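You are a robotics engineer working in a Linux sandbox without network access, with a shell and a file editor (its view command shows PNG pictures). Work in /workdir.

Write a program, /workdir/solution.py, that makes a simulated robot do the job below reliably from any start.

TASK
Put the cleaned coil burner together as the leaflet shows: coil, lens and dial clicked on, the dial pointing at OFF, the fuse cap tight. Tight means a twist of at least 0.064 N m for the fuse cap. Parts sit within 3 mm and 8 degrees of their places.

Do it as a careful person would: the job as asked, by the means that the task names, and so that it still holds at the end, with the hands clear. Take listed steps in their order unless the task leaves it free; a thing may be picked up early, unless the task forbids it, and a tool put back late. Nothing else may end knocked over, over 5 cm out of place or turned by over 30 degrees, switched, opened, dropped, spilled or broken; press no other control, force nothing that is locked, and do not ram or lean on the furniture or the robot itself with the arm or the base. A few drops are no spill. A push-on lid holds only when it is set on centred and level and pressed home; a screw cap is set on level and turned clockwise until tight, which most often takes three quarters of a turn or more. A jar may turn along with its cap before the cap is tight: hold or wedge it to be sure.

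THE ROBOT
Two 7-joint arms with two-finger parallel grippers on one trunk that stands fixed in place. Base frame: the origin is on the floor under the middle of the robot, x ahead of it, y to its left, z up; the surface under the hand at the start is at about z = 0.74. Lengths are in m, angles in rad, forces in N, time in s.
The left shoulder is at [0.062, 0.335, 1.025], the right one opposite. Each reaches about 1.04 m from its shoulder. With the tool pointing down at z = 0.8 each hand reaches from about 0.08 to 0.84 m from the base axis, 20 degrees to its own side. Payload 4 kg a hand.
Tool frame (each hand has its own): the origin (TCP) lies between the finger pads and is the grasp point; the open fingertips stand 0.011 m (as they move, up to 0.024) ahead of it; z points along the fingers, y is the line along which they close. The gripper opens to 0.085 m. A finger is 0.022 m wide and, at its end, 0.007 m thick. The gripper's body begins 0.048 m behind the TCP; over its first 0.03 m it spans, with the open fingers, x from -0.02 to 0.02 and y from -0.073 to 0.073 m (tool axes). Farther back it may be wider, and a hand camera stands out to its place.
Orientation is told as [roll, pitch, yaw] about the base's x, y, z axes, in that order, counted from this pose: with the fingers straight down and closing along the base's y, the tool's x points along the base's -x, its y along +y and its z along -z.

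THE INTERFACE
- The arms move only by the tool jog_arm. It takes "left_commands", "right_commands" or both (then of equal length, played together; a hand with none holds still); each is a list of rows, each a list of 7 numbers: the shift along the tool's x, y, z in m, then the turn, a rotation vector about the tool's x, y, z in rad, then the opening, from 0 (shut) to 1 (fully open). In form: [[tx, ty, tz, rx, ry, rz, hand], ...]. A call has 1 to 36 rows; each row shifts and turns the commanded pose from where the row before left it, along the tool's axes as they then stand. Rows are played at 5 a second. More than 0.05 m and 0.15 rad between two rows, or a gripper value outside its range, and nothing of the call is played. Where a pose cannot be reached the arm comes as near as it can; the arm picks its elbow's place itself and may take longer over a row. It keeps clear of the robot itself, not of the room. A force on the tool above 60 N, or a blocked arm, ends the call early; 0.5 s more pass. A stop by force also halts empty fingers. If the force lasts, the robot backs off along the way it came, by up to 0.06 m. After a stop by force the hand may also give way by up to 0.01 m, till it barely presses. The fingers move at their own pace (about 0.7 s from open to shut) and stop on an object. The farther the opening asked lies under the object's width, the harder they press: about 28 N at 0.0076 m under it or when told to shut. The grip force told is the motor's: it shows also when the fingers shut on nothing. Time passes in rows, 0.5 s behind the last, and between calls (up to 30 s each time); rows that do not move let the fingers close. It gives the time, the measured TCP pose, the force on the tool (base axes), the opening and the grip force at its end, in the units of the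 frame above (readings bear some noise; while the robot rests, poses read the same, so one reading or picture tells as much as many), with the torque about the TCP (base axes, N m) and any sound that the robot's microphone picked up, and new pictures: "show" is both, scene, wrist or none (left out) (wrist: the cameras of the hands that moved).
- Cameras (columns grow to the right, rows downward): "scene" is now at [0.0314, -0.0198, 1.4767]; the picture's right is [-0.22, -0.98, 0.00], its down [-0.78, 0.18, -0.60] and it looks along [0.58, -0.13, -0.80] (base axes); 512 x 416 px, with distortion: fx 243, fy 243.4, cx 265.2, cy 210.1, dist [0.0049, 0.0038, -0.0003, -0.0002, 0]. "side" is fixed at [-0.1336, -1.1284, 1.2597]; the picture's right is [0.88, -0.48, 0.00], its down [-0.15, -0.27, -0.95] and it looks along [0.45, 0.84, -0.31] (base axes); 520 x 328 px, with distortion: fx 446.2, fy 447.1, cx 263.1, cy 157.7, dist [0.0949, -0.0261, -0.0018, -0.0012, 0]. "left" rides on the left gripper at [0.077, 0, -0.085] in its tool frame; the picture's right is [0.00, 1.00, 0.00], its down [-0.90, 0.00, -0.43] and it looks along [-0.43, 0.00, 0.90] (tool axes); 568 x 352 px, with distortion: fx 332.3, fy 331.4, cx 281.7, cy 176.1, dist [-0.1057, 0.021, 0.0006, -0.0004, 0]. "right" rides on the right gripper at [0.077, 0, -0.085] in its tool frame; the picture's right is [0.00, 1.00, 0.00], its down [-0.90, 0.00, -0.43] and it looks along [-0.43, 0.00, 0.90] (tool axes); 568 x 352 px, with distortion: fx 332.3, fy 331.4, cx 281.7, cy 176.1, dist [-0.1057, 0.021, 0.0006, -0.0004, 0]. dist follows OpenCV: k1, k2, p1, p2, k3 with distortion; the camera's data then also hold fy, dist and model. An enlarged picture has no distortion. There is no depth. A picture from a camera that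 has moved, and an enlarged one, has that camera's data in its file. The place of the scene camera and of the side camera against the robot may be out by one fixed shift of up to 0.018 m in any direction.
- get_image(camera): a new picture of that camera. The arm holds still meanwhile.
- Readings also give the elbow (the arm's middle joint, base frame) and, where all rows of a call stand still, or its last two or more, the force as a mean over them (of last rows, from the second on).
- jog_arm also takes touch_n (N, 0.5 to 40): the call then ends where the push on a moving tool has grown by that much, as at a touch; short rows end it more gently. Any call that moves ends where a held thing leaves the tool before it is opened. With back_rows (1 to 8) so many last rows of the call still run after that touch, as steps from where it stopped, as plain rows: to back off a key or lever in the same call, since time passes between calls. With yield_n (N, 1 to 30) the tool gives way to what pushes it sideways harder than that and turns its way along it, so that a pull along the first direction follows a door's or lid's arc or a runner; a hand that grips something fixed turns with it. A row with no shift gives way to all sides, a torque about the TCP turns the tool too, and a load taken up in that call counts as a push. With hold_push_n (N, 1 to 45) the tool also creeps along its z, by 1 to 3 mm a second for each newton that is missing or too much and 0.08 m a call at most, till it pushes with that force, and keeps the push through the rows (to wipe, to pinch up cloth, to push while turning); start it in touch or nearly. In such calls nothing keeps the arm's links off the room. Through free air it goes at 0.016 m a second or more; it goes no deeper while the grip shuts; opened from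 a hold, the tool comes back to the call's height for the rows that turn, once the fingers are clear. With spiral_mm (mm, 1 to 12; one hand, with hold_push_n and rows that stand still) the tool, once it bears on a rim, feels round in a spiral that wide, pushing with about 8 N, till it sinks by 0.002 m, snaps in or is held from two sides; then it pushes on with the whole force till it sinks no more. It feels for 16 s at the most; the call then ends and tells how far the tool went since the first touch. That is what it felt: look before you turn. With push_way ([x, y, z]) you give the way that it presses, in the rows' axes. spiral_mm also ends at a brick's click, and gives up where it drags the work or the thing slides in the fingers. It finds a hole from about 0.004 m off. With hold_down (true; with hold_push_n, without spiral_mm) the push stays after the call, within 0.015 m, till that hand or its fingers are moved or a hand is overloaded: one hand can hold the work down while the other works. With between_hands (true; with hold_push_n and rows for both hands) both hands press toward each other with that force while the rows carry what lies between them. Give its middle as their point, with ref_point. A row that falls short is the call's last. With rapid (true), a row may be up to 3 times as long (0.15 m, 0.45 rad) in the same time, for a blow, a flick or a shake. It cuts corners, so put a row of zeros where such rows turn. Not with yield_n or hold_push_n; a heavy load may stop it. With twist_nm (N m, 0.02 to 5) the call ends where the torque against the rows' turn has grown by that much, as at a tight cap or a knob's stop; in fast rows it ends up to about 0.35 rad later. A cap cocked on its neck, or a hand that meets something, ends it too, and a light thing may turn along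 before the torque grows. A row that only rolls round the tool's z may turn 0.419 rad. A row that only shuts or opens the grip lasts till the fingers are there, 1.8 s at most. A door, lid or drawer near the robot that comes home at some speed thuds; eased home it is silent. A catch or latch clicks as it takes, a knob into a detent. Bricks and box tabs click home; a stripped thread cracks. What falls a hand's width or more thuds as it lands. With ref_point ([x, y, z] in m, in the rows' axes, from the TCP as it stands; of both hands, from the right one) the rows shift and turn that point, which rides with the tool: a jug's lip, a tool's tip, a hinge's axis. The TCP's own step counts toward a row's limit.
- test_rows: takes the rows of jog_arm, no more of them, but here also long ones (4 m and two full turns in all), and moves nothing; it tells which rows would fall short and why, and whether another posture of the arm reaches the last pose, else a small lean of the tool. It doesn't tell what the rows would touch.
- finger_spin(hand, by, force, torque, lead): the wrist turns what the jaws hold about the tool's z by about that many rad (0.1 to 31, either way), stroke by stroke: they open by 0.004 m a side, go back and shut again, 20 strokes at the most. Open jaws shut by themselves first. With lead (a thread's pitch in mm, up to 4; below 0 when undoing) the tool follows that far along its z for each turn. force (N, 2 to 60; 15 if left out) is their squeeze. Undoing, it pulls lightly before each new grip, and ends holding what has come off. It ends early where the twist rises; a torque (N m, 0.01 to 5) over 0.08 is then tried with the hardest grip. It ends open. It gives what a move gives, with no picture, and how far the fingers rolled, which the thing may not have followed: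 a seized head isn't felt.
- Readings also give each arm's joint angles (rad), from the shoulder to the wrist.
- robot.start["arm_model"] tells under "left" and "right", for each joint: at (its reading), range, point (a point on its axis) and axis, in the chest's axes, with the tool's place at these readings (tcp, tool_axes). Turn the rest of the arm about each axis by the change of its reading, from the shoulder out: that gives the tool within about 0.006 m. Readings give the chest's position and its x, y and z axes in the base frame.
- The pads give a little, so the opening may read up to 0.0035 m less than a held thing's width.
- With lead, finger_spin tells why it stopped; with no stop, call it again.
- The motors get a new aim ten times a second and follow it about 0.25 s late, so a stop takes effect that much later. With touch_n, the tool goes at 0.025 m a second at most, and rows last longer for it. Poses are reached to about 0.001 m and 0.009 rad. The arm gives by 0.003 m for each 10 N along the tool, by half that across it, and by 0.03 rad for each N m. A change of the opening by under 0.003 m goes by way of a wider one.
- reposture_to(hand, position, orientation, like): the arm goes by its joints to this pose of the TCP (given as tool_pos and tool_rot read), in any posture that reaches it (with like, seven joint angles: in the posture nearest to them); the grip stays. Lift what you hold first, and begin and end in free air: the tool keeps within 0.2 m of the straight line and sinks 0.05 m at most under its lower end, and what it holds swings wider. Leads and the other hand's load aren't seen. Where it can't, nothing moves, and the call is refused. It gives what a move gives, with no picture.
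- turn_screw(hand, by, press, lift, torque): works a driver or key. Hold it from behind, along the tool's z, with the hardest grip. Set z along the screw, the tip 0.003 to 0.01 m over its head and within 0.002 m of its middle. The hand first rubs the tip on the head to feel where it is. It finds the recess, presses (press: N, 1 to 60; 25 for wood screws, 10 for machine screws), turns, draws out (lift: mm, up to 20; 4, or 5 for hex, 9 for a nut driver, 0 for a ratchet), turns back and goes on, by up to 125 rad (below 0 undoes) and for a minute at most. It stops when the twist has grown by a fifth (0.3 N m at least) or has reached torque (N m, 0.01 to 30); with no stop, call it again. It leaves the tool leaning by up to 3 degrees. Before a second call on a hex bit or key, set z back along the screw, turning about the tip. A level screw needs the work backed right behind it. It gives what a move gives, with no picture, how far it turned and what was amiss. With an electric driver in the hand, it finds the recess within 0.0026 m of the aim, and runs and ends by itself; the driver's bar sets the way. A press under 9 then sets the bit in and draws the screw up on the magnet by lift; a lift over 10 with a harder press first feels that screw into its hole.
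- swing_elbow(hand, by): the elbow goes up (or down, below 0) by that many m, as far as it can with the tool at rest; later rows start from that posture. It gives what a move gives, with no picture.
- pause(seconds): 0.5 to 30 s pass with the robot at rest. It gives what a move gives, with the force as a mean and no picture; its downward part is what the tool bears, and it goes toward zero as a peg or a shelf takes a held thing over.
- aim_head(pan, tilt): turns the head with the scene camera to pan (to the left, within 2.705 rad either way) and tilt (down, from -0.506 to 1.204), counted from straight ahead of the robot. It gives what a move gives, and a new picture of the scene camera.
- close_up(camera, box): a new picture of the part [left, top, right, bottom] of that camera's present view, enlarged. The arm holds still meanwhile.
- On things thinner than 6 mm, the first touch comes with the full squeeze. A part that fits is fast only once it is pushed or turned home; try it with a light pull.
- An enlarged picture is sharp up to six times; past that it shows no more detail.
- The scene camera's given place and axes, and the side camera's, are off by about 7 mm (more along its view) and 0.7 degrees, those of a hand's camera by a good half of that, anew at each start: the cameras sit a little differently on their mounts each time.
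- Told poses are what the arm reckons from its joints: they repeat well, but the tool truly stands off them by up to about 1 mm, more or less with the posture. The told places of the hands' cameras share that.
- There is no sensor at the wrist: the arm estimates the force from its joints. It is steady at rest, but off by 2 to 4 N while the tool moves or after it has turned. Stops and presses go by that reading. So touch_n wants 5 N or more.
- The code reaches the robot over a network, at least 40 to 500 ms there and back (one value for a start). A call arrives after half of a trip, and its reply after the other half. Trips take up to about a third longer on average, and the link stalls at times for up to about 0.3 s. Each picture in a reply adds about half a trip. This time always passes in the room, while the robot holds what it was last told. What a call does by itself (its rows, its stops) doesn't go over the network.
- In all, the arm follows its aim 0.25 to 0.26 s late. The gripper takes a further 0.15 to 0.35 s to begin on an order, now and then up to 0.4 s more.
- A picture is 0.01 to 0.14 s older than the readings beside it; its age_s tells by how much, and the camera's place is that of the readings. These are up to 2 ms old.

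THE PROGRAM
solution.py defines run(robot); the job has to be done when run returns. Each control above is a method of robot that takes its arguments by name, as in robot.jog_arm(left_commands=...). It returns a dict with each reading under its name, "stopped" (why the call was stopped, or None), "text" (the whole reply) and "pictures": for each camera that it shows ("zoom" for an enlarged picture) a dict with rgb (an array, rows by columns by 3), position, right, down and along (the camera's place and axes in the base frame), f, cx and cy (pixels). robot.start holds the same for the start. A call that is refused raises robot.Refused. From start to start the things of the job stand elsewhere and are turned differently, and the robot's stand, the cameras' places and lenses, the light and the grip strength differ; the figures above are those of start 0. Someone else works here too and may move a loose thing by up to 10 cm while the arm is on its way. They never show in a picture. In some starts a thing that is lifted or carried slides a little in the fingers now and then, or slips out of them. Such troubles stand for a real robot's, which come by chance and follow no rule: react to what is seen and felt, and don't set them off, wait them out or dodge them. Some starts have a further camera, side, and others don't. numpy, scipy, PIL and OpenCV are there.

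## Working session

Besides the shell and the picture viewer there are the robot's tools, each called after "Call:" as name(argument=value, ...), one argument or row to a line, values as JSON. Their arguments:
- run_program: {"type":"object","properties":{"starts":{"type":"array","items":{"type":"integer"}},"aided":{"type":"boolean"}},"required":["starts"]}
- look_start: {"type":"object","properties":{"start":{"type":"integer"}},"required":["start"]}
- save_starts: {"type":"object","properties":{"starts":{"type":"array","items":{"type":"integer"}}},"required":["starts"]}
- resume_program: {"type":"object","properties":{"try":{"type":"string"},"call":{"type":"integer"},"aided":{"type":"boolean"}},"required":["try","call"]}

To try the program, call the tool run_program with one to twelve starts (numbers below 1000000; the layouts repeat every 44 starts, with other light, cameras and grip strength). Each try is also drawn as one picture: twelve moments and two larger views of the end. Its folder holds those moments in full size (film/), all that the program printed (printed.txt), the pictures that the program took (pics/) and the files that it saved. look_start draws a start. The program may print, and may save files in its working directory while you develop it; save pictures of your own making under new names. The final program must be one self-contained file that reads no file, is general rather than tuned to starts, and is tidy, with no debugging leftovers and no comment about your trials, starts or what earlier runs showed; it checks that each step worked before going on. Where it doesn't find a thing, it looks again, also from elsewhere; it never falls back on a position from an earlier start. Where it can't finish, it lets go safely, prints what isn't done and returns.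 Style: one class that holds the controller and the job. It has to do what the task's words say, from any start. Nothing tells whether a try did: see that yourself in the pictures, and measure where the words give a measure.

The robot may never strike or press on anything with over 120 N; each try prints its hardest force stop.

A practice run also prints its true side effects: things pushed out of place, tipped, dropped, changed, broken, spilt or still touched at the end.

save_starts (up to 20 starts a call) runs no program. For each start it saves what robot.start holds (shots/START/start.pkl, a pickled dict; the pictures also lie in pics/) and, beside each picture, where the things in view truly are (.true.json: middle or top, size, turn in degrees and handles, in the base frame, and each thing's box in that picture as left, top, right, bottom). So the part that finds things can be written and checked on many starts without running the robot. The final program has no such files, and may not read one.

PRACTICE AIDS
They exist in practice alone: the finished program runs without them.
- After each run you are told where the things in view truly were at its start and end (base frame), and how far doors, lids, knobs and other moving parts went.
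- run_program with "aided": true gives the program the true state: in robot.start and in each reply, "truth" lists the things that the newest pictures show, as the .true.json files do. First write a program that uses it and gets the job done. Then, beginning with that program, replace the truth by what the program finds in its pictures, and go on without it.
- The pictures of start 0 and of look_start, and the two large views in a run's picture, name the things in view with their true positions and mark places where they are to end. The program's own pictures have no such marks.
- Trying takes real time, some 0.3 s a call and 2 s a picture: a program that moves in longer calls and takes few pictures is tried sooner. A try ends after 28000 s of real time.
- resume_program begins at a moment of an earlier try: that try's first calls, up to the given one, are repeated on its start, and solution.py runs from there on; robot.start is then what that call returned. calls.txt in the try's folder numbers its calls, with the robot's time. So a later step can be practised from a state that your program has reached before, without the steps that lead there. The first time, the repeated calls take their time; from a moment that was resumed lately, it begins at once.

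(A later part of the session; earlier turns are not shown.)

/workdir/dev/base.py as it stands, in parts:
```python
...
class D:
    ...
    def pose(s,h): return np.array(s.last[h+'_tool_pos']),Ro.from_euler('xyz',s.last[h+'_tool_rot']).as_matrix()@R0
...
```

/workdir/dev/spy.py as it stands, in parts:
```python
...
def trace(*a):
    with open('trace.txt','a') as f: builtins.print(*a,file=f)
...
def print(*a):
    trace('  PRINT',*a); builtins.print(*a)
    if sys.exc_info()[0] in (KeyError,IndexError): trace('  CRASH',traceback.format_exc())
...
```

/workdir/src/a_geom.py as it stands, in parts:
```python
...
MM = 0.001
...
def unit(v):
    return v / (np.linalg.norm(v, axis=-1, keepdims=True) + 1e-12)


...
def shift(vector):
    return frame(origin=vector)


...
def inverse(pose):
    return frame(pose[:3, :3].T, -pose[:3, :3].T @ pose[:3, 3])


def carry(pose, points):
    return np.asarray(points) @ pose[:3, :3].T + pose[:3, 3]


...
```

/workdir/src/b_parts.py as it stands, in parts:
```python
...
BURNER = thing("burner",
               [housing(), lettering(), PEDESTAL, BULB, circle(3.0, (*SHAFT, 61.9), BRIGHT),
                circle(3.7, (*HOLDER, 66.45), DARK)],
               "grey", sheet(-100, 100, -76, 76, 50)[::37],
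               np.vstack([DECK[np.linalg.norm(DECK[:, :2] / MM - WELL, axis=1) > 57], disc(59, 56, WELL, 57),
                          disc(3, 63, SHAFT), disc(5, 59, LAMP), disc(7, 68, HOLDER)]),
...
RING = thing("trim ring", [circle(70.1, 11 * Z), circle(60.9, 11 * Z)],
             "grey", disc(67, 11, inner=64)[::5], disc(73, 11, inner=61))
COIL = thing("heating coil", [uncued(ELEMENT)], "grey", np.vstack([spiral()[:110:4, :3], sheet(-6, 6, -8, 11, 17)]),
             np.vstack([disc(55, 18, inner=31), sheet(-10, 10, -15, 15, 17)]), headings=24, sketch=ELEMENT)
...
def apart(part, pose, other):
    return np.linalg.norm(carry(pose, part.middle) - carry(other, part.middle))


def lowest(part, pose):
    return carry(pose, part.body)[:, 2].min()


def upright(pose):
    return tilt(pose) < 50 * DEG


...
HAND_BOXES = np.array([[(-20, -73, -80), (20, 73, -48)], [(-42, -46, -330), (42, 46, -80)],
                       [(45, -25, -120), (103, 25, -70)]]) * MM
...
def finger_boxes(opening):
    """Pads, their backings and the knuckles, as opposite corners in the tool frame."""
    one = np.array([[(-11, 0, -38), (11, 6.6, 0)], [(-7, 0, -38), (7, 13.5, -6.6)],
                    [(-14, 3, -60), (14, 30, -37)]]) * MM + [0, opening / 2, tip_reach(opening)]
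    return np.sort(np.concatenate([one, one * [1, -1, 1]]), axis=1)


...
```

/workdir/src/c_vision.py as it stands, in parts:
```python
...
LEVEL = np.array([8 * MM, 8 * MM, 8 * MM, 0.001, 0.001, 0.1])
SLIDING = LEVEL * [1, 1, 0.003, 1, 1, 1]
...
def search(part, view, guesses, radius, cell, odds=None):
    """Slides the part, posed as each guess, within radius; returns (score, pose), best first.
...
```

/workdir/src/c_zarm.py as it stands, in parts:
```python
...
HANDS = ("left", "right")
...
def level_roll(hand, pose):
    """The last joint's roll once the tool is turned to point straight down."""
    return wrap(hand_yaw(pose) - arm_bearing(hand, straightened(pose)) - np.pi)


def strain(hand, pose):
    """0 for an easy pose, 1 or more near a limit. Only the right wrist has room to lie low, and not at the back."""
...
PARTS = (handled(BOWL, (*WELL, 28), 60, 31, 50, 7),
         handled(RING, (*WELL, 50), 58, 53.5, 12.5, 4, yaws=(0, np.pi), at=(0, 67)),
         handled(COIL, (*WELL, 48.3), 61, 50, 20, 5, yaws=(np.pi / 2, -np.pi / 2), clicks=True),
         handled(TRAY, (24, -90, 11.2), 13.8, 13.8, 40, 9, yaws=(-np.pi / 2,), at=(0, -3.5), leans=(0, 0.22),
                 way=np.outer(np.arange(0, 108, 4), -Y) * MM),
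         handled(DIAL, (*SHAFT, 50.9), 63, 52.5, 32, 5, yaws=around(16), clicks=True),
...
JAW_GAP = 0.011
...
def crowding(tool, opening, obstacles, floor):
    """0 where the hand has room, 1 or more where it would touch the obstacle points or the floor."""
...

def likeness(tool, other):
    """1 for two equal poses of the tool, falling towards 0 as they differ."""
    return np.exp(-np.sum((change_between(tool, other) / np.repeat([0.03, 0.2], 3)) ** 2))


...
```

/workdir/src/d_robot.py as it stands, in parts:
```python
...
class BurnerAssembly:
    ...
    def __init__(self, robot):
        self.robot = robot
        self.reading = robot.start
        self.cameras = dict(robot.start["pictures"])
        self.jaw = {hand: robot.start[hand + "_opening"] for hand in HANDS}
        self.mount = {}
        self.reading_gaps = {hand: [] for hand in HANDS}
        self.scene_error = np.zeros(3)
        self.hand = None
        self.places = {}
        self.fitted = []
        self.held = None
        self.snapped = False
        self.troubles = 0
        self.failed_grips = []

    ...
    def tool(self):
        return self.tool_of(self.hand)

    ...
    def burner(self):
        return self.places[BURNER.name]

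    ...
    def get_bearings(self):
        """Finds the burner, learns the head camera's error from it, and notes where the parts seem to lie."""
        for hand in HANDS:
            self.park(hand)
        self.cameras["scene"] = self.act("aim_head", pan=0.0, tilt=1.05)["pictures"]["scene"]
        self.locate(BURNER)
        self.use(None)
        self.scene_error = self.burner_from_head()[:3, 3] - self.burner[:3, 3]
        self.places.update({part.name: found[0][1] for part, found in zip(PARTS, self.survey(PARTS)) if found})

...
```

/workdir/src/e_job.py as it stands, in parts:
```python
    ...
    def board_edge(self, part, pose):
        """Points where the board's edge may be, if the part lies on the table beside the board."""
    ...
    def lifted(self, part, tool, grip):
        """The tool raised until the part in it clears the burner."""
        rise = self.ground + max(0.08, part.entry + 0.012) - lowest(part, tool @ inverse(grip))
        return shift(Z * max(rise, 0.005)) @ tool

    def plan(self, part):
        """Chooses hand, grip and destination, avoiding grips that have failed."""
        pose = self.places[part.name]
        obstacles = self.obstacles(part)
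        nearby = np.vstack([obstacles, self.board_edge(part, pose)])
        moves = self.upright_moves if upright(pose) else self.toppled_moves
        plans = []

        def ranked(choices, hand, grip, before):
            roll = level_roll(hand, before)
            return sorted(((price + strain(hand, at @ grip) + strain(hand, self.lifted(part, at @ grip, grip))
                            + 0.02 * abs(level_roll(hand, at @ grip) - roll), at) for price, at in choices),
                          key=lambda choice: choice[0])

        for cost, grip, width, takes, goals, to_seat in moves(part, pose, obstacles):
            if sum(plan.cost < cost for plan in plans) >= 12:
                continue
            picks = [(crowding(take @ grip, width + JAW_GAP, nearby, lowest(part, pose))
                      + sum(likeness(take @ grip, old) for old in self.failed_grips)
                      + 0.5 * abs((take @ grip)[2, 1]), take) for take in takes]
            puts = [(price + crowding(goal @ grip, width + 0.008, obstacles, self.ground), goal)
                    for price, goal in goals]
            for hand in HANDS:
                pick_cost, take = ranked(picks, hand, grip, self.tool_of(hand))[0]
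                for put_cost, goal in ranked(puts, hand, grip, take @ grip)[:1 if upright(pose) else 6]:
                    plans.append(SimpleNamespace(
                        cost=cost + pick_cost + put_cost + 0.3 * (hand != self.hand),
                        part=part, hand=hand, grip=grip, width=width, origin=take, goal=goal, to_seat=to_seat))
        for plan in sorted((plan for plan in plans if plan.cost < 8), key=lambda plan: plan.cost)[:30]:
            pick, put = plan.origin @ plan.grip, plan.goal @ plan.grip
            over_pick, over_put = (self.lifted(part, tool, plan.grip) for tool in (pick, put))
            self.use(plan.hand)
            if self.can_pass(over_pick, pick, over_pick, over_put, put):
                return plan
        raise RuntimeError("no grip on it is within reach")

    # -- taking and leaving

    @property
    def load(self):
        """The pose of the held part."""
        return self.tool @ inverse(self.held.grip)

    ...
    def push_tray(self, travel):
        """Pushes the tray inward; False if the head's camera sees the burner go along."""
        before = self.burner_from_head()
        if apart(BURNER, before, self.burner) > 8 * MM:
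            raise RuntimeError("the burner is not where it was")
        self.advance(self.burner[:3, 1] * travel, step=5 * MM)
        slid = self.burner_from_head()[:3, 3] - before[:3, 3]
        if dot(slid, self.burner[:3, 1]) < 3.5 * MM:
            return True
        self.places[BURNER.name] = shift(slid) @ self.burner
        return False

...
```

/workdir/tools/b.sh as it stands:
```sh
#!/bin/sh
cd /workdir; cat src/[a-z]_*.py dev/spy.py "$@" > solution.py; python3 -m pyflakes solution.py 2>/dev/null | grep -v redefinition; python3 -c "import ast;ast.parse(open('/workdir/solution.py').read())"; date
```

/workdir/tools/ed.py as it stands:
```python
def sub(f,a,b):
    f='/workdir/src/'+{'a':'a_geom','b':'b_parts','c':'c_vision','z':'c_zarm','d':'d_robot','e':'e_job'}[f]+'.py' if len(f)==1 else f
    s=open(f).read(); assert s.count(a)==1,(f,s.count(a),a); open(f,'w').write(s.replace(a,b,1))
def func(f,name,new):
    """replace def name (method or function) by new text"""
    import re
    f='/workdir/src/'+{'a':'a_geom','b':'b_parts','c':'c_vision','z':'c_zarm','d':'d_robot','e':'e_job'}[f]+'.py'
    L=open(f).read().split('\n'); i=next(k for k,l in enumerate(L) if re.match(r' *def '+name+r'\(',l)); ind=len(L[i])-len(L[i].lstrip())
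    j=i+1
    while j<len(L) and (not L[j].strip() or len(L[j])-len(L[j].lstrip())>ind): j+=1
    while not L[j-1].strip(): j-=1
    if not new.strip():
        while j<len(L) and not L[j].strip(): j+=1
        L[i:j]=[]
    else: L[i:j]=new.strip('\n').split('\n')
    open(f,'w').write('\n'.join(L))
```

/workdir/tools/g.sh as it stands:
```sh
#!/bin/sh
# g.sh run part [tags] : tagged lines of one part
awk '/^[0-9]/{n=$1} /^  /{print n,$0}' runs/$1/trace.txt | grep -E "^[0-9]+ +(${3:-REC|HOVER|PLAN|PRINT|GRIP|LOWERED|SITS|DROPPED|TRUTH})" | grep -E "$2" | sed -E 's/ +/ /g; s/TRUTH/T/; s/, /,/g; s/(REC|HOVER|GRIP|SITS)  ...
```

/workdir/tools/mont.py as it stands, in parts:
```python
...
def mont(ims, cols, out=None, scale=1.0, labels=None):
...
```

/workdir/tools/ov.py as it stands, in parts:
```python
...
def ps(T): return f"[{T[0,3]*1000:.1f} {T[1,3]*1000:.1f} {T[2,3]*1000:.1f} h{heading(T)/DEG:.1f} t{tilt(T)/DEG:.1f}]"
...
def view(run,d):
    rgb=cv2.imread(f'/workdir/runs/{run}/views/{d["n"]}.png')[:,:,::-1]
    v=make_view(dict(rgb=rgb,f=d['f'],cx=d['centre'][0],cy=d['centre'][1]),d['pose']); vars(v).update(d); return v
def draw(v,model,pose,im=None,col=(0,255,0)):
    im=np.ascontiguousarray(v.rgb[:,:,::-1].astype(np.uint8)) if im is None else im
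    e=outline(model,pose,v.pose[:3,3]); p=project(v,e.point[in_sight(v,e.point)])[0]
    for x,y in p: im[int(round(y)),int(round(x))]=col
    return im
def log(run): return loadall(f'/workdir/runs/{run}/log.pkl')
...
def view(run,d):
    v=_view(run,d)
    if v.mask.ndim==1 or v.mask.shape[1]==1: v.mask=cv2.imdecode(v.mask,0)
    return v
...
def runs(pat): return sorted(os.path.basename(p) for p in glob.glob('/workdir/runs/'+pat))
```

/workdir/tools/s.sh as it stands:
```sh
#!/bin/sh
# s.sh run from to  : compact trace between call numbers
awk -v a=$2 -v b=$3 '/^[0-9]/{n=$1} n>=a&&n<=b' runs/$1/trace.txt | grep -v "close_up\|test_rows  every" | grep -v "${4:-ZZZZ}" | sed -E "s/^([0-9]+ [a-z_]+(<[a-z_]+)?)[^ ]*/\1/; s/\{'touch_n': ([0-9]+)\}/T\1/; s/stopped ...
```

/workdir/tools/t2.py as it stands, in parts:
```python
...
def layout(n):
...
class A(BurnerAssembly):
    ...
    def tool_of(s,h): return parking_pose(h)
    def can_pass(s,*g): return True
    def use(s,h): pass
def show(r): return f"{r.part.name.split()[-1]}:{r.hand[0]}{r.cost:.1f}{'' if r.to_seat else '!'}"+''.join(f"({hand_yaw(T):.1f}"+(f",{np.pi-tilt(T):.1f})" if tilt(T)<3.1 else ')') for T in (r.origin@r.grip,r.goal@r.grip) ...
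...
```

```bash
cd /workdir && tail -n +21 tools/ov.py; cat tools/mont.py; cat tools/v1.py
```

```text
    return im
def log(run): return loadall(f'/workdir/runs/{run}/log.pkl')
_view=view
def view(run,d):
    v=_view(run,d)
    if v.mask.ndim==1 or v.mask.shape[1]==1: v.mask=cv2.imdecode(v.mask,0)
    return v
BY={p.name:p for p in PARTS+(BURNER,)}
def tr(e,name): return e['truth'].get({'burner':'coil burner'}.get(name,name))
def crop(v,pt,r,size=200):
    p,d=project(v,np.array(pt,float)); R=v.f*r/d; M=np.array([[size/2/R,0,size/2-p[0]*size/2/R],[0,size/2/R,size/2-p[1]*size/2/R]])
    return cv2.warpAffine(np.ascontiguousarray(v.rgb[:,:,::-1].astype(np.uint8)),M,(size,size),flags=cv2.INTER_CUBIC)
def terr(e,T):
    part=BY[e['part']]; t=tr(e,part.name)
    if t is None: return np.zeros(3)*np.nan
    return (carry(T,part.middle+(np.array([-2.3,-1.2,.5])*MM if part is COIL else 0))-t['centre'])*1000
def runs(pat): return sorted(os.path.basename(p) for p in glob.glob('/workdir/runs/'+pat))
import sys, cv2, numpy as np
def mont(ims, cols, out=None, scale=1.0, labels=None):
    ims=[cv2.imread(i) if isinstance(i,str) else i for i in ims]
    if scale!=1: ims=[cv2.resize(i,None,fx=scale,fy=scale,interpolation=cv2.INTER_CUBIC if scale>1 else cv2.INTER_AREA) for i in ims]
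    h=max(i.shape[0] for i in ims); w=max(i.shape[1] for i in ims)
    rows=(len(ims)+cols-1)//cols
    M=np.zeros((rows*h,cols*w,3),np.uint8)
    for k,i in enumerate(ims):
        if i.ndim==2: i=cv2.cvtColor(i,cv2.COLOR_GRAY2BGR)
        y,x=(k//cols)*h,(k%cols)*w
        M[y:y+i.shape[0],x:x+i.shape[1]]=i
        if labels: cv2.putText(M,str(labels[k]),(x+3,y+14),0,0.5,(0,255,0),1)
    if out: cv2.imwrite(out,M)
    return M
if __name__=='__main__':
    out=sys.argv[1]; cols=int(sys.argv[2]); sc=float(sys.argv[3])
    fs=sys.argv[4:]
    mont(fs,cols,out,sc,['/'.join(f.split('/')[-3:]).replace('pics/','').replace('.png','') for f in fs])
# v1.py run:n run:n ...  -> v/a.png with the fitted outline
exec(open('/workdir/tools/ov.py').read())
ims=[]; L={}
for a in sys.argv[1:]:
    run,n=a.split(':'); L.setdefault(run,log(run))
    es=[e for e in L[run] if e['view']['n']==int(n) and 'out' in e]
    if es: e=es[-1]; v=view(run,e['view']); p=BY[e['part']]; im=draw(v,{'grip':p.model,'sits':p.fitted}.get(e['kind'],p.model if upright(e['out'][0]) else p.model),e['out'][0])
    else: im=cv2.imread(f'/workdir/runs/{run}/views/{n}.png')
    im=cv2.resize(im,(568,352)) if im.shape[1]!=568 else im
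    cv2.putText(im,a,(4,14),0,.45,(0,255,255)); ims.append(im)
if len(ims)%2 and len(ims)>1: ims.append(ims[0]*0)
cv2.imwrite('/workdir/v/a.png',np.vstack([np.hstack(ims[i:i+2]) for i in range(0,len(ims),2)]))
```

```bash
cd /workdir && OMP_NUM_THREADS=1 python3 - <<'E'
exec(open('/workdir/tools/ov.py').read())
ims=[]
for run in ('022_start25','022_start23'):
    H=[e for e in log(run) if e['kind']=='head']
    for e in H[:2]:
        v=view(run,e['view']); im=draw(v,BURNER.model,e['out'][0]); ims.append(im); print(run,e['n'],e['out'][1],ps(e['guess']),ps(e['out'][0]))
mont(ims,2,'/workdir/v/a.png')
E
```

```text
022_start25 34 0.18224904986751908 [501.5 53.1 749.3 h0.1 t0.0] [498.5 54.2 749.3 h1.0 t0.0]
022_start25 186 0.47401446406193043 [501.9 53.5 749.3 h0.1 t0.0] [523.9 62.8 749.3 h0.5 t0.0]
022_start23 22 0.2304385506860758 [500.9 4.1 750.9 h-0.3 t0.0] [520.9 -4.4 750.9 h0.6 t0.0]
022_start23 155 0.5459137702356638 [501.4 3.6 750.8 h-0.3 t0.0] [497.2 4.8 750.8 h1.0 t0.0]
```

View /workdir/v/a.png

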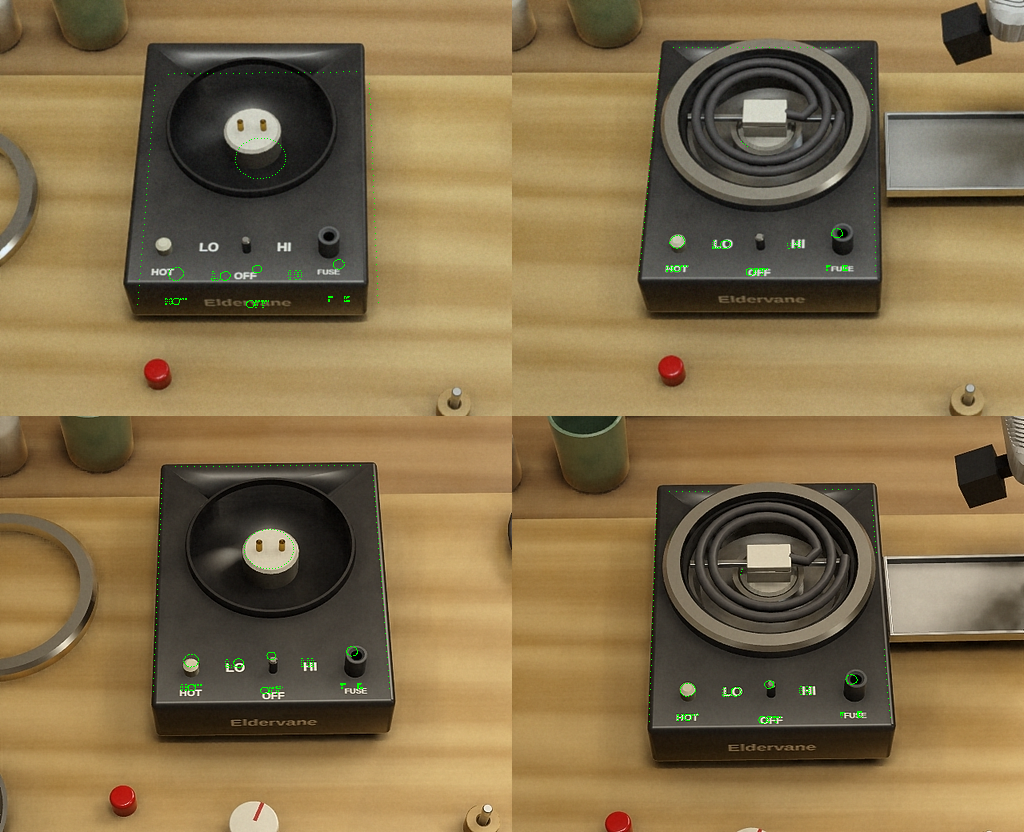

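```bash
cd /workdir && python3 - <<'E'
exec(open('tools/ed.py').read())
func('d','burner_from_head','''
    def burner_from_head(self, depths=(0,)):
        """Where the head's camera sees the burner; depths are shifts along the line of sight to try."""
        view = self.without_parts(self.photograph(carry(self.burner, BURNER.body), 0.05, "scene"))
        ray = unit(self.burner[:3, 3] - view.pose[:3, 3])
        found = search(BURNER, view, [shift(ray * depth) @ self.burner for depth in depths], 0.05, 1.5 * MM)
        slack = 2 * LEVEL if len(depths) > 1 else SLIDING
        fits = [fit(BURNER.model, guess, [view], slack, 2.5 * MM) for score, guess in found if score >= 0.8 * found[0][0]]
        return max(fits, key=lambda result: result[1])[0]
''')
E
OMP_NUM_THREADS=1 python3 - <<'E'
exec(open('/workdir/tools/ov.py').read())
class A(BurnerAssembly):
    def __init__(s): pass
    def without_parts(s,v): return v
    def photograph(s,*a): return s.v
_fit=fit; S=[]
def fit(*a): r=_fit(*a); S.append(r[1]); return r
for run in runs('02[012]_*'):
    H=[e for e in log(run) if e['kind']=='head']; a=A(); e=H[0]
    a.v=view(run,e['view']); a.places={'burner':e['guess']}; S.clear()
    T=a.burner_from_head(np.linspace(-.04,.04,9)); err=T[:3,3]-e['guess'][:3,3]; old=e['out'][0][:3,3]-e['guess'][:3,3]
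    s0=max(S); out=[]; sh=[]
    for e in H[1:11]:
        a.v=view(run,e['view']); a.v.pose=shift(old-err)@a.v.pose; a.places={'burner':e['guess']}; S.clear()
        T=a.burner_from_head(); out.append((T[:3,3]-e['guess'][:3,3])*1000); sh.append(max(S))
    print(run,err*1000,f'{s0:.2f} | {min(sh):.2f}',np.mean(out,0)[:2],np.ptp(out,axis=0)[:2])
E
```

```text
020_start10 [-8.52  1.4  14.81] 0.85 | 0.83 [-2.17  0.95] [0.14 0.08]
021_start14 [-6.87  1.07 13.87] 0.90 | 0.33 [ 0.03 -0.03] [3.56 0.13]
021_start15 [11.49  4.22 -2.25] 0.84 | 0.83 [-0.8  -1.47] [0.1  0.13]
021_start16 [ 2.85 -3.57 25.74] 0.87 | 0.83 [-0.94 -0.26] [0.11 0.03]
021_start17 [-0.05 -1.49 15.3 ] 0.87 | 0.86 [-0.12  0.23] [0.01 0.03]
021_start18 [-2.9  -3.03  7.3 ] 0.87 | 0.82 [0.23 0.22] [0.11 0.33]
021_start19 [ 7.69  7.46 14.13] 0.89 | 0.87 [-0.52 -0.48] [0.04 0.01]
021_start47 [-0.23 -0.27 -0.2 ] 0.86 | 0.83 [-0.49  0.15] [0.07 0.03]
021_start55 [-5.99  1.64 10.58] 0.83 | 0.81 [ 0.4  -0.08] [0.13 0.03]
022_start20 [ 4.62 -3.28  7.3 ] 0.86 | 0.86 [-0.17  0.19] [0.12 0.05]
022_start21 [-1.49 -2.88 20.37] 0.87 | 0.88 [-0.12 -0.05] [0.05 0.04]
022_start22 [ 6.88  4.54 29.69] 0.89 | 0.81 [-0.98 -0.14] [0.08 0.05]
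022_start23 [ 4.51 -9.57 19.56] 0.88 | 0.87 [-0.89  0.55] [0.02 0.02]
022_start24 [11.5   0.8  28.99] 0.76 | 0.73 [-0.84  0.22] [0.04 0.07]
022_start25 [ 5.92  6.35 21.99] 0.87 | 0.83 [-0.47 -0.23] [0.69 0.41]
022_start26 [ -7.87 -18.46   9.4 ] 0.79 | 0.75 [0.07 0.14] [0.06 0.07]
022_start27 [-7.34  4.68  9.17] 0.87 | 0.83 [1.18 1.78] [0.07 0.04]
022_start28 [ 4.46 10.57 23.64] 0.89 | 0.86 [-1.36  1.08] [0.02 0.06]
022_start29 [ 3.43 -5.81 26.63] 0.89 | 0.87 [0.33 0.6 ] [0.1  0.02]
022_start30 [  7.89 -14.57  12.44] 0.87 | 0.86 [-1.03 -0.06] [0.03 0.06]
```

```bash
cd /workdir && n=$(tools/g.sh 022_start20 'fingers met' PRINT | cut -d' ' -f1); W=180 tools/s.sh 022_start20 $((n-9)) $((n+16)) 'CAND\|look_at\|use<\|park'
```

```text
  REC 67 trim ring [495.0 315.1 750.2 h-0.0 t0.0] 0.98 err(-0.0 0.1 0.7 t0) 0.2s
  PLAN trim ring left cost 0.08 seat True yaw 1.57 tilt 0.00 yaw 1.18 tilt 0.00 3.9s
69 hover<pick t115.8 l [562.4,314.2,849.6] [0.002,0.002,1.573] F [-0.9,-0.2,1.3] o 0.0241 0.1  
70 advance<hover t118.7 l [562.0,315.2,795.9] [0.0,0.002,1.573] F [0.1,0.3,0.7] o 0.0241 0.0 T11 
71 sight_part<pick t119.5 l [562.0,315.4,796.1] [0.0,0.002,1.575] F [0.3,0.3,0.6] o 0.0241 0.0  
  HOVER 72 trim ring t0 0.97 err(0.2 0.2 0.7 t0) 0.1s
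73 advance<pick t121.2 l [562.3,315.8,792.6] [-0.009,0.0,1.574] F [-0.6,-0.5,0.6] o 0.0241 0.0 T11 ["r4 TOUCH"]
74 advance<pick t122.4 l [562.2,315.6,792.2] [-0.012,-0.002,1.576] F [-0.5,0.0,0.3] o 0.0241 0.1 T11 ["r3 TOUCH"]
  PRINT The trim ring: the fingers met something on their way down.
75 set_jaw<release t123.2 l [562.1,315.6,792.5] [-0.002,0.0,1.576] F [-0.8,0.5,1.6] o 0.0241 0.2  
76 release<let_go t125.1 l [562.2,315.6,899.4] [-0.002,-0.002,1.576] F [0.8,1.1,0.0] o 0.0241 0.0  
  REC 79 burner [452.2 104.2 749.8 h0.1 t0.0] 0.84 err(0.2 0.2 -0.2 t0 h0) 0.8s
  REC 82 trim ring [495.2 315.2 749.8 h-0.0 t0.0] 1.00 err(0.2 0.2 0.3 t0) 0.2s
  PLAN trim ring left cost 0.07 seat True yaw -3.14 tilt 0.00 yaw 2.75 tilt 0.00 4.1s
84 hover<pick t138.6 l [495.7,247.8,849.7] [-0.002,0.001,-3.138] F [0.6,1.5,-1.0] o 0.0241 0.1  
85 advance<hover t141.5 l [494.3,248.5,795.3] [-0.002,0.001,-3.138] F [0.2,0.1,0.4] o 0.0241 0.0 T11 
86 sight_part<pick t142.3 l [494.5,248.5,795.6] [-0.002,0.003,-3.138] F [0.1,0.2,0.5] o 0.0241 0.0  
  HOVER 87 trim ring t0 0.97 err(-0.1 0.3 0.3 t0) 0.1s
88 advance<pick t144.3 l [495.2,248.3,777.5] [-0.002,0.001,-3.138] F [0.0,-0.5,-0.9] o 0.0241 0.1 T11 
89 set_jaw<pick t145.4 l [495.2,248.3,777.5] [-0.002,0.001,-3.138] F [0.3,-0.6,-1.0] o 0.0129 35.6  
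   T trim ring [0.475,0.103,0.835] -112.0 0 [0.828,0.841]
90 carry_to<lower_on t149.4 l [450.4,41.8,856.4] [-0.007,0.0,2.756] F [-0.9,0.9,-1.6] o 0.0129 36.0  
```

```bash
cd /workdir && python3 - <<'E'
import json,glob,numpy as np
T={}
for n in range(20):
    L=[t for f in glob.glob(f'shots/{n}/pics/*.true.json') for t in json.load(open(f))['things']]
    b=[t for t in L if t['name']=='coil burner']
    if not b: continue
    for t in L: T.setdefault(t['name'],[]).append((np.subtract(t['centre'],b[0]['centre'])[:2],t))
for k,v in T.items():
    c=np.array([x[0] for x in v]); t=v[0][1]
    print(k,np.round(c.min(0),3),np.round(np.ptp(c,axis=0),3),t.get('size'),t.get('yaw'),t.get('foot_top_z'))
E
```

```text
drip bowl [-0.195  0.172] [0.063 0.079] [0.111, 0.111, 0.019] 119.0 [0.75, 0.769]
trim ring [0.007 0.174] [0.034 0.064] [0.146, 0.146, 0.011] -90.0 [0.75, 0.761]
crumb tray [-0.2   -0.275] [0.104 0.091] [0.134, 0.07, 0.024] -6.0 [0.75, 0.774]
heating coil [ 0.017 -0.254] [0.049 0.092] [0.11, 0.105, 0.019] -54.0 [0.75, 0.769]
heat dial [-0.239 -0.028] [0.089 0.069] [0.032, 0.032, 0.02] -35.0 [0.75, 0.77]
lamp lens [-0.247  0.031] [0.206 0.113] [0.017, 0.017, 0.015] -14.0 [0.75, 0.765]
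fuse cap [-0.254 -0.119] [0.183 0.105] [0.023, 0.023, 0.027] -70.0 [0.75, 0.777]
sesame tin [ 0.054 -0.364] [0. 0.] [0.045, 0.045, 0.038] -82.0 [0.74, 0.778]
starch packet [-0.031 -0.407] [0. 0.] [0.075, 0.045, 0.036] -85.0 [0.74, 0.776]
ginger tin [ 0.059 -0.444] [0. 0.] [0.043, 0.043, 0.04] -102.0 [0.74, 0.78]
mirin flask [-0.111 -0.409] [0. 0.] [0.108, 0.033, 0.033] -94.0 [0.74, 0.773]
coil burner [0. 0.] [0. 0.] [0.16, 0.208, 0.068] -90.0 [0.75, 0.818]
tamari flask [-0.186 -0.409] [0. 0.] [0.108, 0.033, 0.033] -87.0 [0.74, 0.773]
bamboo board [-0.051  0.   ] [0. 0.] [0.62, 0.33, 0.024] -90.0 [0.74, 0.764]
brown carton left top flap [-0.006 -0.579] [0. 0.] None None None
white cruet [0.164 0.215] [0. 0.] [0.044, 0.044, 0.076] -50.0 [0.74, 0.816]
fuse [-0.171 -0.135] [0. 0.] [0.006, 0.006, 0.032] -90.0 [0.75, 0.782]
green teacup [0.172 0.135] [0. 0.] [0.058, 0.057, 0.066] -90.0 [0.74, 0.806]
yellow shaker [0.159 0.285] [0. 0.] [0.032, 0.032, 0.053] -90.0 [0.74, 0.793]
dinner tray [-0.108  0.48 ] [0. 0.] [0.29, 0.21, 0.018] -90.0 [0.74, 0.758]
blue napkin [0.092 0.45 ] [0. 0.] None None None
burner leaflet [ 0.319 -0.091] [0.003 0.029] [0.42, 0.193, 0.265] -91.0 [0.74, 1.005]
```

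```bash
cd /workdir && python3 - <<'E'
exec(open('tools/ed.py').read())
func('d','burner_from_head','''
    def burner_from_head(self, depths=(0,)):
        """Where the head's camera sees the burner; depths are shifts along the line of sight to try."""
        view = self.without_parts(self.photograph(carry(self.burner, BURNER.body), 0.05, "scene"))
        ray = unit(self.burner[:3, 3] - view.pose[:3, 3])
        found = search(BURNER, view, [shift(ray * depth) @ self.burner for depth in depths], 0.05, 1.5 * MM)
        guesses = [self.burner] + [pose for _, pose in found[:len(depths) + 1]]
        slack = 2 * LEVEL if len(depths) > 1 else SLIDING
        fits = [fit(BURNER.model, guess, [view], slack, 2.5 * MM) for guess in guesses]
        self.head_sighting = max(fits, key=lambda result: result[1])[0]
        return self.head_sighting
''')
sub('d','self.burner_from_head()[:3, 3] - self.burner[:3, 3]','self.burner_from_head(np.linspace(-0.05, 0.05, 11))[:3, 3] - self.burner[:3, 3]')
sub('d','''        self.scene_error = np.zeros(3)
''','''        self.scene_error = np.zeros(3)
        self.head_sighting = None
''')
sub('e','''        before = self.burner_from_head()
        if apart(BURNER, before, self.burner) > 8 * MM:
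''','''        expected = (self.burner, self.head_sighting)
        before = self.burner_from_head()
        if all(apart(BURNER, before, pose) > 8 * MM for pose in expected):
''')
sub('z','''def likeness(tool, other):''','''def overreach(tool, opening):
    """How far the low parts of a hand, posed in the burner's frame, reach out to where unknown things may stand."""
    boxes = np.concatenate([finger_boxes(opening), HAND_BOXES])
    corners = carry(tool, [corner for box in boxes for corner in product(*box.T)])
    low = corners[corners[:, 2] < 0.085]
    return np.maximum(low[:, 0] - 0.11, np.abs(low[:, 1]) - 0.31).max(initial=0)


def likeness(tool, other):''')
func('e','plan','''
    def plan(self, part):
        """Chooses hand, grip and destination, avoiding grips that have failed."""
        pose = self.places[part.name]
        obstacles = self.obstacles(part)
        nearby = np.vstack([obstacles, self.board_edge(part, pose)])
        moves = self.upright_moves if upright(pose) else self.toppled_moves
        plans = []

        def risk(tool, opening):
            return (crowding(tool, opening, nearby, lowest(part, pose)) + 0.5 * abs(tool[2, 1])
                    + 10 * overreach(inverse(self.burner) @ tool, opening)
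                    + sum(likeness(tool, old) for old in self.failed_grips))

        def ranked(choices, hand, grip, before):
            roll = level_roll(hand, before)
            return sorted(((price + strain(hand, at @ grip) + strain(hand, self.lifted(part, at @ grip, grip))
                            + 0.02 * abs(level_roll(hand, at @ grip) - roll), at) for price, at in choices),
                          key=lambda choice: choice[0])

        for cost, grip, width, takes, goals, to_seat in moves(part, pose, obstacles):
            if sum(plan.cost < cost for plan in plans) >= 12:
                continue
            picks = [(risk(take @ grip, width + JAW_GAP), take) for take in takes]
            puts = [(price + crowding(goal @ grip, width + 0.008, obstacles, self.ground), goal)
                    for price, goal in goals]
            for hand in HANDS:
                pick_cost, take = ranked(picks, hand, grip, self.tool_of(hand))[0]
                for put_cost, goal in ranked(puts, hand, grip, take @ grip)[:1 if upright(pose) else 6]:
                    plans.append(SimpleNamespace(
                        cost=cost + pick_cost + put_cost + 0.3 * (hand != self.hand),
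                        part=part, hand=hand, grip=grip, width=width, origin=take, goal=goal, to_seat=to_seat))
        for plan in sorted((plan for plan in plans if plan.cost < 10), key=lambda plan: plan.cost)[:30]:
            pick, put = plan.origin @ plan.grip, plan.goal @ plan.grip
            over_pick, over_put = (self.lifted(part, tool, plan.grip) for tool in (pick, put))
            self.use(plan.hand)
            if self.can_pass(over_pick, pick, over_pick, over_put, put):
                return plan
        raise RuntimeError("no grip on it is within reach")
''')
E
tools/b.sh; OMP_NUM_THREADS=1 timeout 570 python3 - <<'E'
__name__='x'
exec(open('/workdir/tools/t2.py').read())
for n in (0,1,3,5,11,12,15,19):
    a=A(); a.places=layout(n); out=[]; t=time.time()
    for p in PARTS[:4]:
        if p is COIL: a.hand='right'
        try:
            r=a.plan(p); a.hand=r.hand
            out.append(show(r)+(str(np.round(carry(inverse(a.burner),(r.origin@r.grip)[:3,3])[:2],2)) if p is RING else ''))
        except RuntimeError: out.append(p.name+' NONE')
        a.fitted.append(p.name)
    print(n,*out,f'{time.time()-t:.0f}s',flush=True)
E
```

```text
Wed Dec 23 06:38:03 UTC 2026
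0 bowl:l0.1(0.4)(0.4) ring:l0.1(1.2)(0.8)[-0.04  0.23] coil:r0.1(-0.9)(-1.6) tray:r1.9!(3.0)(1.6) 2s
1 bowl:l0.0(0.8)(0.4) ring:l0.1(1.2)(0.8)[-0.03  0.25] coil:r0.1(3.0)(-1.6) tray:r0.5(-0.9)(-1.6) 2s
3 bowl:l0.0(0.8)(0.4) ring:l0.1(1.2)(0.8)[-0.03  0.25] coil:r0.1(-3.1)(1.6) tray:r1.6!(-2.5)(1.6) 2s
5 bowl:l0.1(1.2)(1.2) ring:l0.1(1.2)(0.8)[-0.04  0.23] coil:r0.1(-1.9)(1.6) tray:r0.6(-1.2)(-1.6) 2s
11 bowl:l0.0(1.2)(0.8) ring:l0.1(1.2)(0.8)[-0.04  0.25] coil:r0.3(-1.2)(-1.6) tray:r0.0(-1.6)(-1.6) 2s
12 bowl:l0.0(1.2)(0.8) ring:l0.1(1.2)(0.8)[-0.04  0.23] coil:r0.5(-1.7)(-1.6) tray:r0.1(2.3)(-1.6) 3s
15 bowl:l0.2(0.4,0.2)(0.4,0.2) ring:l0.1(1.2)(0.8)[-0.04  0.23] coil:r0.4(-1.1)(1.6) tray:r1.6!(-2.8)(1.6) 2s
19 bowl:l0.0(0.8)(0.8) ring:l0.1(1.2)(0.8)[-0.04  0.23] coil:r0.5(-1.0,0.2)(-1.6,0.2) tray:r1.6!(-2.4)(1.6) 3s
```

```bash
cd /workdir && cat > tools/stats.py <<'E'
import re,sys,glob,numpy as np,collections
np.set_printoptions(precision=2,suppress=True,linewidth=200)
D=collections.defaultdict(list)
num=r'(-?[\d.]+)'
for pat in sys.argv[1:]:
  for f in sorted(glob.glob(f'/workdir/runs/{pat}/trace.txt')):
    part=None; run=f.split('/')[-2]
    for l in open(f):
        if m:=re.match(r'  PLAN (.*?) (left|right)',l): part=m[1]
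        if m:=re.match(rf'  SITS \d+ (.*?) (True|False) {num} \[{num} {num} {num} h{num} t{num}\]',l):
            if m[2]=='True': D['SITS '+m[1]].append([float(x) for x in m.groups()[2:]])
            else: print(run,l.strip())
        if m:=re.match(rf'  GRIP \d+ (.*?) {num}/{num} .*err\({num} {num} {num}',l): D['GRIP '+m[1]].append([float(x) for x in m.groups()[2:]])
        if m:=re.match(rf'  HOVER \d+ (.*?) t\d+ {num}S? err\({num} {num} {num}',l):
            v=[float(x) for x in m.groups()[1:]]
            if np.abs(v[1:]).max()<8: D['HOVER '+m[1]].append(v)
        if m:=re.match(rf'  REC \d+ (.*?) \[.*\] {num}S? err\({num} {num} {num}',l):
            v=[float(x) for x in m.groups()[1:]]
            D[('REC ' if np.abs(v[1:]).max()<8 else 'RECX ')+m[1]].append(v if np.abs(v[1:]).max()<8 else v[:1])
        if m:=re.match(rf'  BURN \d+ {num} err\({num} {num} {num}',l): D['BURN'].append([float(x) for x in m.groups()])
        if m:=re.match(rf'\d+ set_jaw<pick.* o {num} {num}',l): D['OPEN '+part].append([float(m[1])*1000,float(m[2])])
for k in sorted(D):
    a=np.array(D[k]); print(k,len(a),' '.join(f'{x:g}..{y:g}' for x,y in zip(a.min(0).round(2),a.max(0).round(2))))
E
python3 tools/stats.py '02[012]_*'
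```

```text
021_start14 SITS 367 lamp lens False 0.00 [0.0 0.0 0.0 h-0.0 t0.0] seat err(0.8 0.2 -0.1 t0)
022_start24 SITS 292 crumb tray False 0.92 [-0.7 0.1 2.4 h-0.2 t0.4] seat err(-0.2 -0.4 0.0 t0 h-0)
BURN 331 0.61..1 -1.6..1.3 -1.4..1.6 -1.4..1.4
GRIP crumb tray 34 0.72..0.96 -0.6..1.2 -1.4..1.2 -0.8..0.8
GRIP drip bowl 40 0.87..0.96 -1.2..0.8 -0.9..0.7 -1.5..1.3
GRIP fuse 38 0.67..0.99 -0.8..1.1 -1.5..0.7 -1.6..1
GRIP fuse cap 42 0.69..0.89 -0.6..1.1 -1.2..1.1 -0.9..1.5
GRIP heat dial 38 0.77..0.93 -1.5..1.2 -1.1..0.9 -0.4..2
GRIP heating coil 40 0.62..0.8 -0.8..1 -2.5..-0.1 -1..1.5
GRIP lamp lens 41 0.43..0.84 -1.8..1 -0.7..1.7 -1.4..1.3
GRIP trim ring 40 0.78..0.91 -1.3..1.2 -0.8..1 -1.1..0.9
HOVER crumb tray 37 0.57..0.98 -0.5..1 -1.1..2 -1.1..0.8
HOVER drip bowl 20 0.82..0.98 -0.9..0.9 -0.8..0.7 -0.6..1.5
HOVER fuse 19 0.82..0.93 -0.2..0.8 -1..0.8 -1.2..0.9
HOVER fuse cap 23 0.85..1 -0.5..1.6 -1.2..1.1 -0.3..1.2
HOVER heat dial 21 0.78..0.96 -0.9..1.1 -0.9..0.6 -0.9..1.7
HOVER heating coil 20 0.81..0.97 -1.9..1.7 -1.4..1.6 -1.4..0.6
HOVER lamp lens 22 0.87..1 -1.4..0.9 -0.3..1.2 -0.6..1.2
HOVER trim ring 25 0.86..0.99 -1.2..0.7 -0.8..0.9 -0.9..1.5
OPEN crumb tray 37 39.9..40.2 19.6..41.8
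OPEN drip bowl 20 49.1..50.2 20.1..41.3
OPEN fuse 19 5.9..6.5 18.9..38.5
OPEN fuse cap 23 22.1..22.9 19.4..40.3
OPEN heat dial 19 30.7..32 20.1..39.9
OPEN heating coil 20 19.8..20.1 19.7..41.7
OPEN lamp lens 22 16.3..17.2 19.6..39.8
OPEN trim ring 24 11.9..12.9 19.7..41.9
REC burner 48 0.51..0.87 -1.7..1.1 -0.9..1.8 -1.1..1.1
REC crumb tray 39 0.76..1 -1..1 -1.1..1.3 -1.1..0.9
REC drip bowl 22 0.92..1 -1.6..0.6 -0.9..1 -0.6..1.6
REC fuse 19 0.82..0.93 -0.7..0.7 -1.5..0.9 -1.2..0.9
REC fuse cap 24 0.9..1 -0.5..1 -1.7..1 -0.3..1.2
REC heat dial 21 0.84..0.99 -1..1.1 -1.4..1 -0.9..1.2
REC heating coil 20 0.87..0.97 -1.7..1.6 -1.6..2.5 -1.4..0.6
REC lamp lens 24 0.95..1 -1.7..0.6 -0.6..1.5 -0.8..1.2
REC trim ring 25 0.88..1 -1.7..0.7 -0.7..1.8 -0.9..1.5
RECX burner 2 0.23..0.27
RECX crumb tray 2 0.35..0.55
RECX drip bowl 2 0.12..0.28
RECX fuse 7 0.18..0.62
RECX fuse cap 1 0.1..0.1
RECX lamp lens 2 0.15..0.15
RECX trim ring 2 0.29..0.35
SITS crumb tray 38 0.66..1 -1.8..1.2 -0.5..0.3 -0.9..1.3 -1..0.3 0.1..1.1
SITS drip bowl 20 0.74..0.91 -0.6..1.1 -0.9..1.3 -0..0.8 0..0 0..0.3
SITS fuse 19 0.9..0.98 -0.4..0.8 -0.4..0.3 -0.2..0.7 -0.1..0.1 0.1..0.5
SITS fuse cap 19 0.89..1 -0.2..0.2 -0.3..0.4 -0.6..0.9 -0.3..0.4 0..0.5
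SITS heat dial 38 0.89..0.99 0..0.5 -0.5..0.3 0.5..1.7 -1.2..0.9 0..0.4
SITS heating coil 39 0.8..0.91 -0.1..0.2 -0.1..0.3 -0.2..0.5 -0.7..0.5 0.1..0.4
SITS lamp lens 38 0.97..1 -0.3..0.4 -0.3..0.2 -0.1..1.9 -0.3..0.2 0..0.5
SITS trim ring 39 0.84..0.97 -1..1.1 -0.8..0.6 -0.5..-0.1 0..0 0..0.5
```

```bash
cd /workdir && grep -E "REC [0-9]+ burner .* 0\.[1-6][0-9] err" runs/02[012]_*/trace.txt | cut -c6-; grep -h FINAL runs/022_*/trace.txt | grep -o "tray([^)]*)"; grep -E "REC [0-9]+ (fuse \[|crumb).* 0\.[56][0-9]S? err" runs/02[012]_*/trace.txt | cut -c6-; n=$(tools/g.sh 022_start28 . PUSH | head -1| cut -d' ' -f1); W=150 tools/s.sh 022_start28 $((n-2)) $((n+18)) 'CAND\|look_at\|use<\|park'
```

```text
021_start15/trace.txt:  REC 303 burner [452.7 5.8 749.6 h-0.1 t0.0] 0.51 err(0.7 1.8 -0.4 t0 h-0) 6.4s
021_start15/trace.txt:  REC 304 burner [403.7 10.9 772.5 h177.8 t9.8] 0.27 err(-51.0 1.8 22.0 t0 h178) 5.7s
021_start15/trace.txt:  REC 305 burner [380.6 2.3 742.9 h-174.3 t0.0] 0.23 err(-71.4 -1.7 -7.1 t0 h-174) 5.6s
021_start15/trace.txt:  REC 308 burner [452.2 5.4 750.3 h-0.1 t0.0] 0.63 err(0.2 1.4 0.3 t0 h-0) 5.0s
022_start28/trace.txt:  REC 206 burner [551.0 55.5 749.2 h0.1 t0.0] 0.67 err(-1.0 1.5 -0.8 t0 h0) 4.1s
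tray(0.0 0.0 0.2 t0 h0)
tray(-1.0 -0.0 0.2 t0 h0)
tray(-1.0 -0.0 0.2 t0 h0)
tray(1.0 1.0 0.2 t0 h0)
tray(0.0 0.0 0.2 t0 h0)
tray(0.0 125.0 11.2 t0 h1)
tray(-1.0 1.0 0.2 t0 h0)
tray(0.0 0.0 0.2 t0 h0)
tray(2.0 0.0 0.2 t0 h0)
tray(2.0 0.0 0.2 t0 h0)
tray(1.0 0.0 0.2 t0 h0)
021_start15/trace.txt:  REC 264 fuse [349.7 -73.3 809.0 h-0.2 t90.0] 0.52 err(68.8 73.7 43.0 t0) 1.3s
021_start15/trace.txt:  REC 265 fuse [355.8 4.6 798.0 h2.7 t28.2] 0.62 err(67.3 134.9 46.1 t0) 1.0s
021_start16/trace.txt:  REC 119 crumb tray [369.4 -302.0 750.0 h-4.3 t0.0] 0.55 err(-1.3 -18.2 0.0 t0 h180) 4.4s
   T crumb tray [0.575,-0.082,0.776] -90.0 0 [0.763,0.788]
146 advance<push_tray t246.1 r [574.3,-143.5,795.4] [0.0,0.007,-1.567] F [-0.5,0.0,-0.2] o 0.0399 29.8 T11 
  PUSH 15 True slid [0.28 1.25] 0.44 off 1.7 err(-0.6 -0.2 -0.8 t0 h-0)
   T crumb tray [0.575,-0.069,0.775] -90.0 0 [0.763,0.788]
149 advance<push_tray t248.7 r [574.3,-130.2,794.9] [0.0,0.007,-1.567] F [-1.6,0.8,-1.0] o 0.0399 29.6 T11 
  PUSH 13 True slid [ 0.05 -0.02] 0.45 off 1.9 err(-0.6 0.1 -1.3 t0 h-0)
   T crumb tray [0.575,-0.044,0.776] -90.0 0 [0.764,0.788]
152 advance<push_tray t251.6 r [574.2,-105.7,795.5] [-0.003,0.013,-1.567] F [0.2,-0.4,1.1] o 0.0399 29.5 T11 
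  PUSH 25 True slid [-0.01  0.01] 0.44 off 1.9 err(-0.7 0.7 -0.3 t0 h-0)
   T crumb tray [0.574,-0.009,0.776] -90.0 0 [0.764,0.788]
155 advance<push_tray t255.3 r [573.7,-70.5,795.2] [-0.001,0.013,-1.567] F [0.9,-1.5,-1.3] o 0.0399 29.1 T11 
  PUSH 35 True slid [-0.01 -0.01] 0.45 off 1.9 err(-0.2 -0.1 -0.6 t0 h-0)
   T crumb tray [0.574,0.021,0.776] -90.0 0 [0.763,0.788]
158 advance<push_tray t258.7 r [574.1,-40.5,794.9] [-0.001,0.011,-1.565] F [0.8,-1.8,-0.8] o 0.0399 29.7 T11 
  PUSH 31 True slid [-0.    0.11] 0.44 off 1.9 err(0.1 -0.2 -1.0 t0 h0)
   T crumb tray [0.575,0.021,0.773] -90.0 0 [0.761,0.785]
160 set_jaw<release t260.9 r [574.1,-39.5,794.9] [-0.001,0.011,-1.565] F [0.2,1.1,-2.5] o 0.048 0.0  
161 release<try_to_fit t262.8 r [573.8,-39.3,899.9] [-0.001,0.011,-1.565] F [0.1,0.5,-1.6] o 0.048 0.0  
  BURN 163 0.89 err(-1.1 -0.2 -0.4 t0 h-0)
  SITS 164 crumb tray True 1.00 [-1.0 -0.5 -0.7 h0.3 t0.4] seat err(-0.1 -0.2 -0.2 t0 h-0)
```

```bash
cd /workdir && OMP_NUM_THREADS=1 python3 tools/v1.py 021_start15:303 021_start15:308 021_start15:265 021_start14:367
```

```text
(no output)
```

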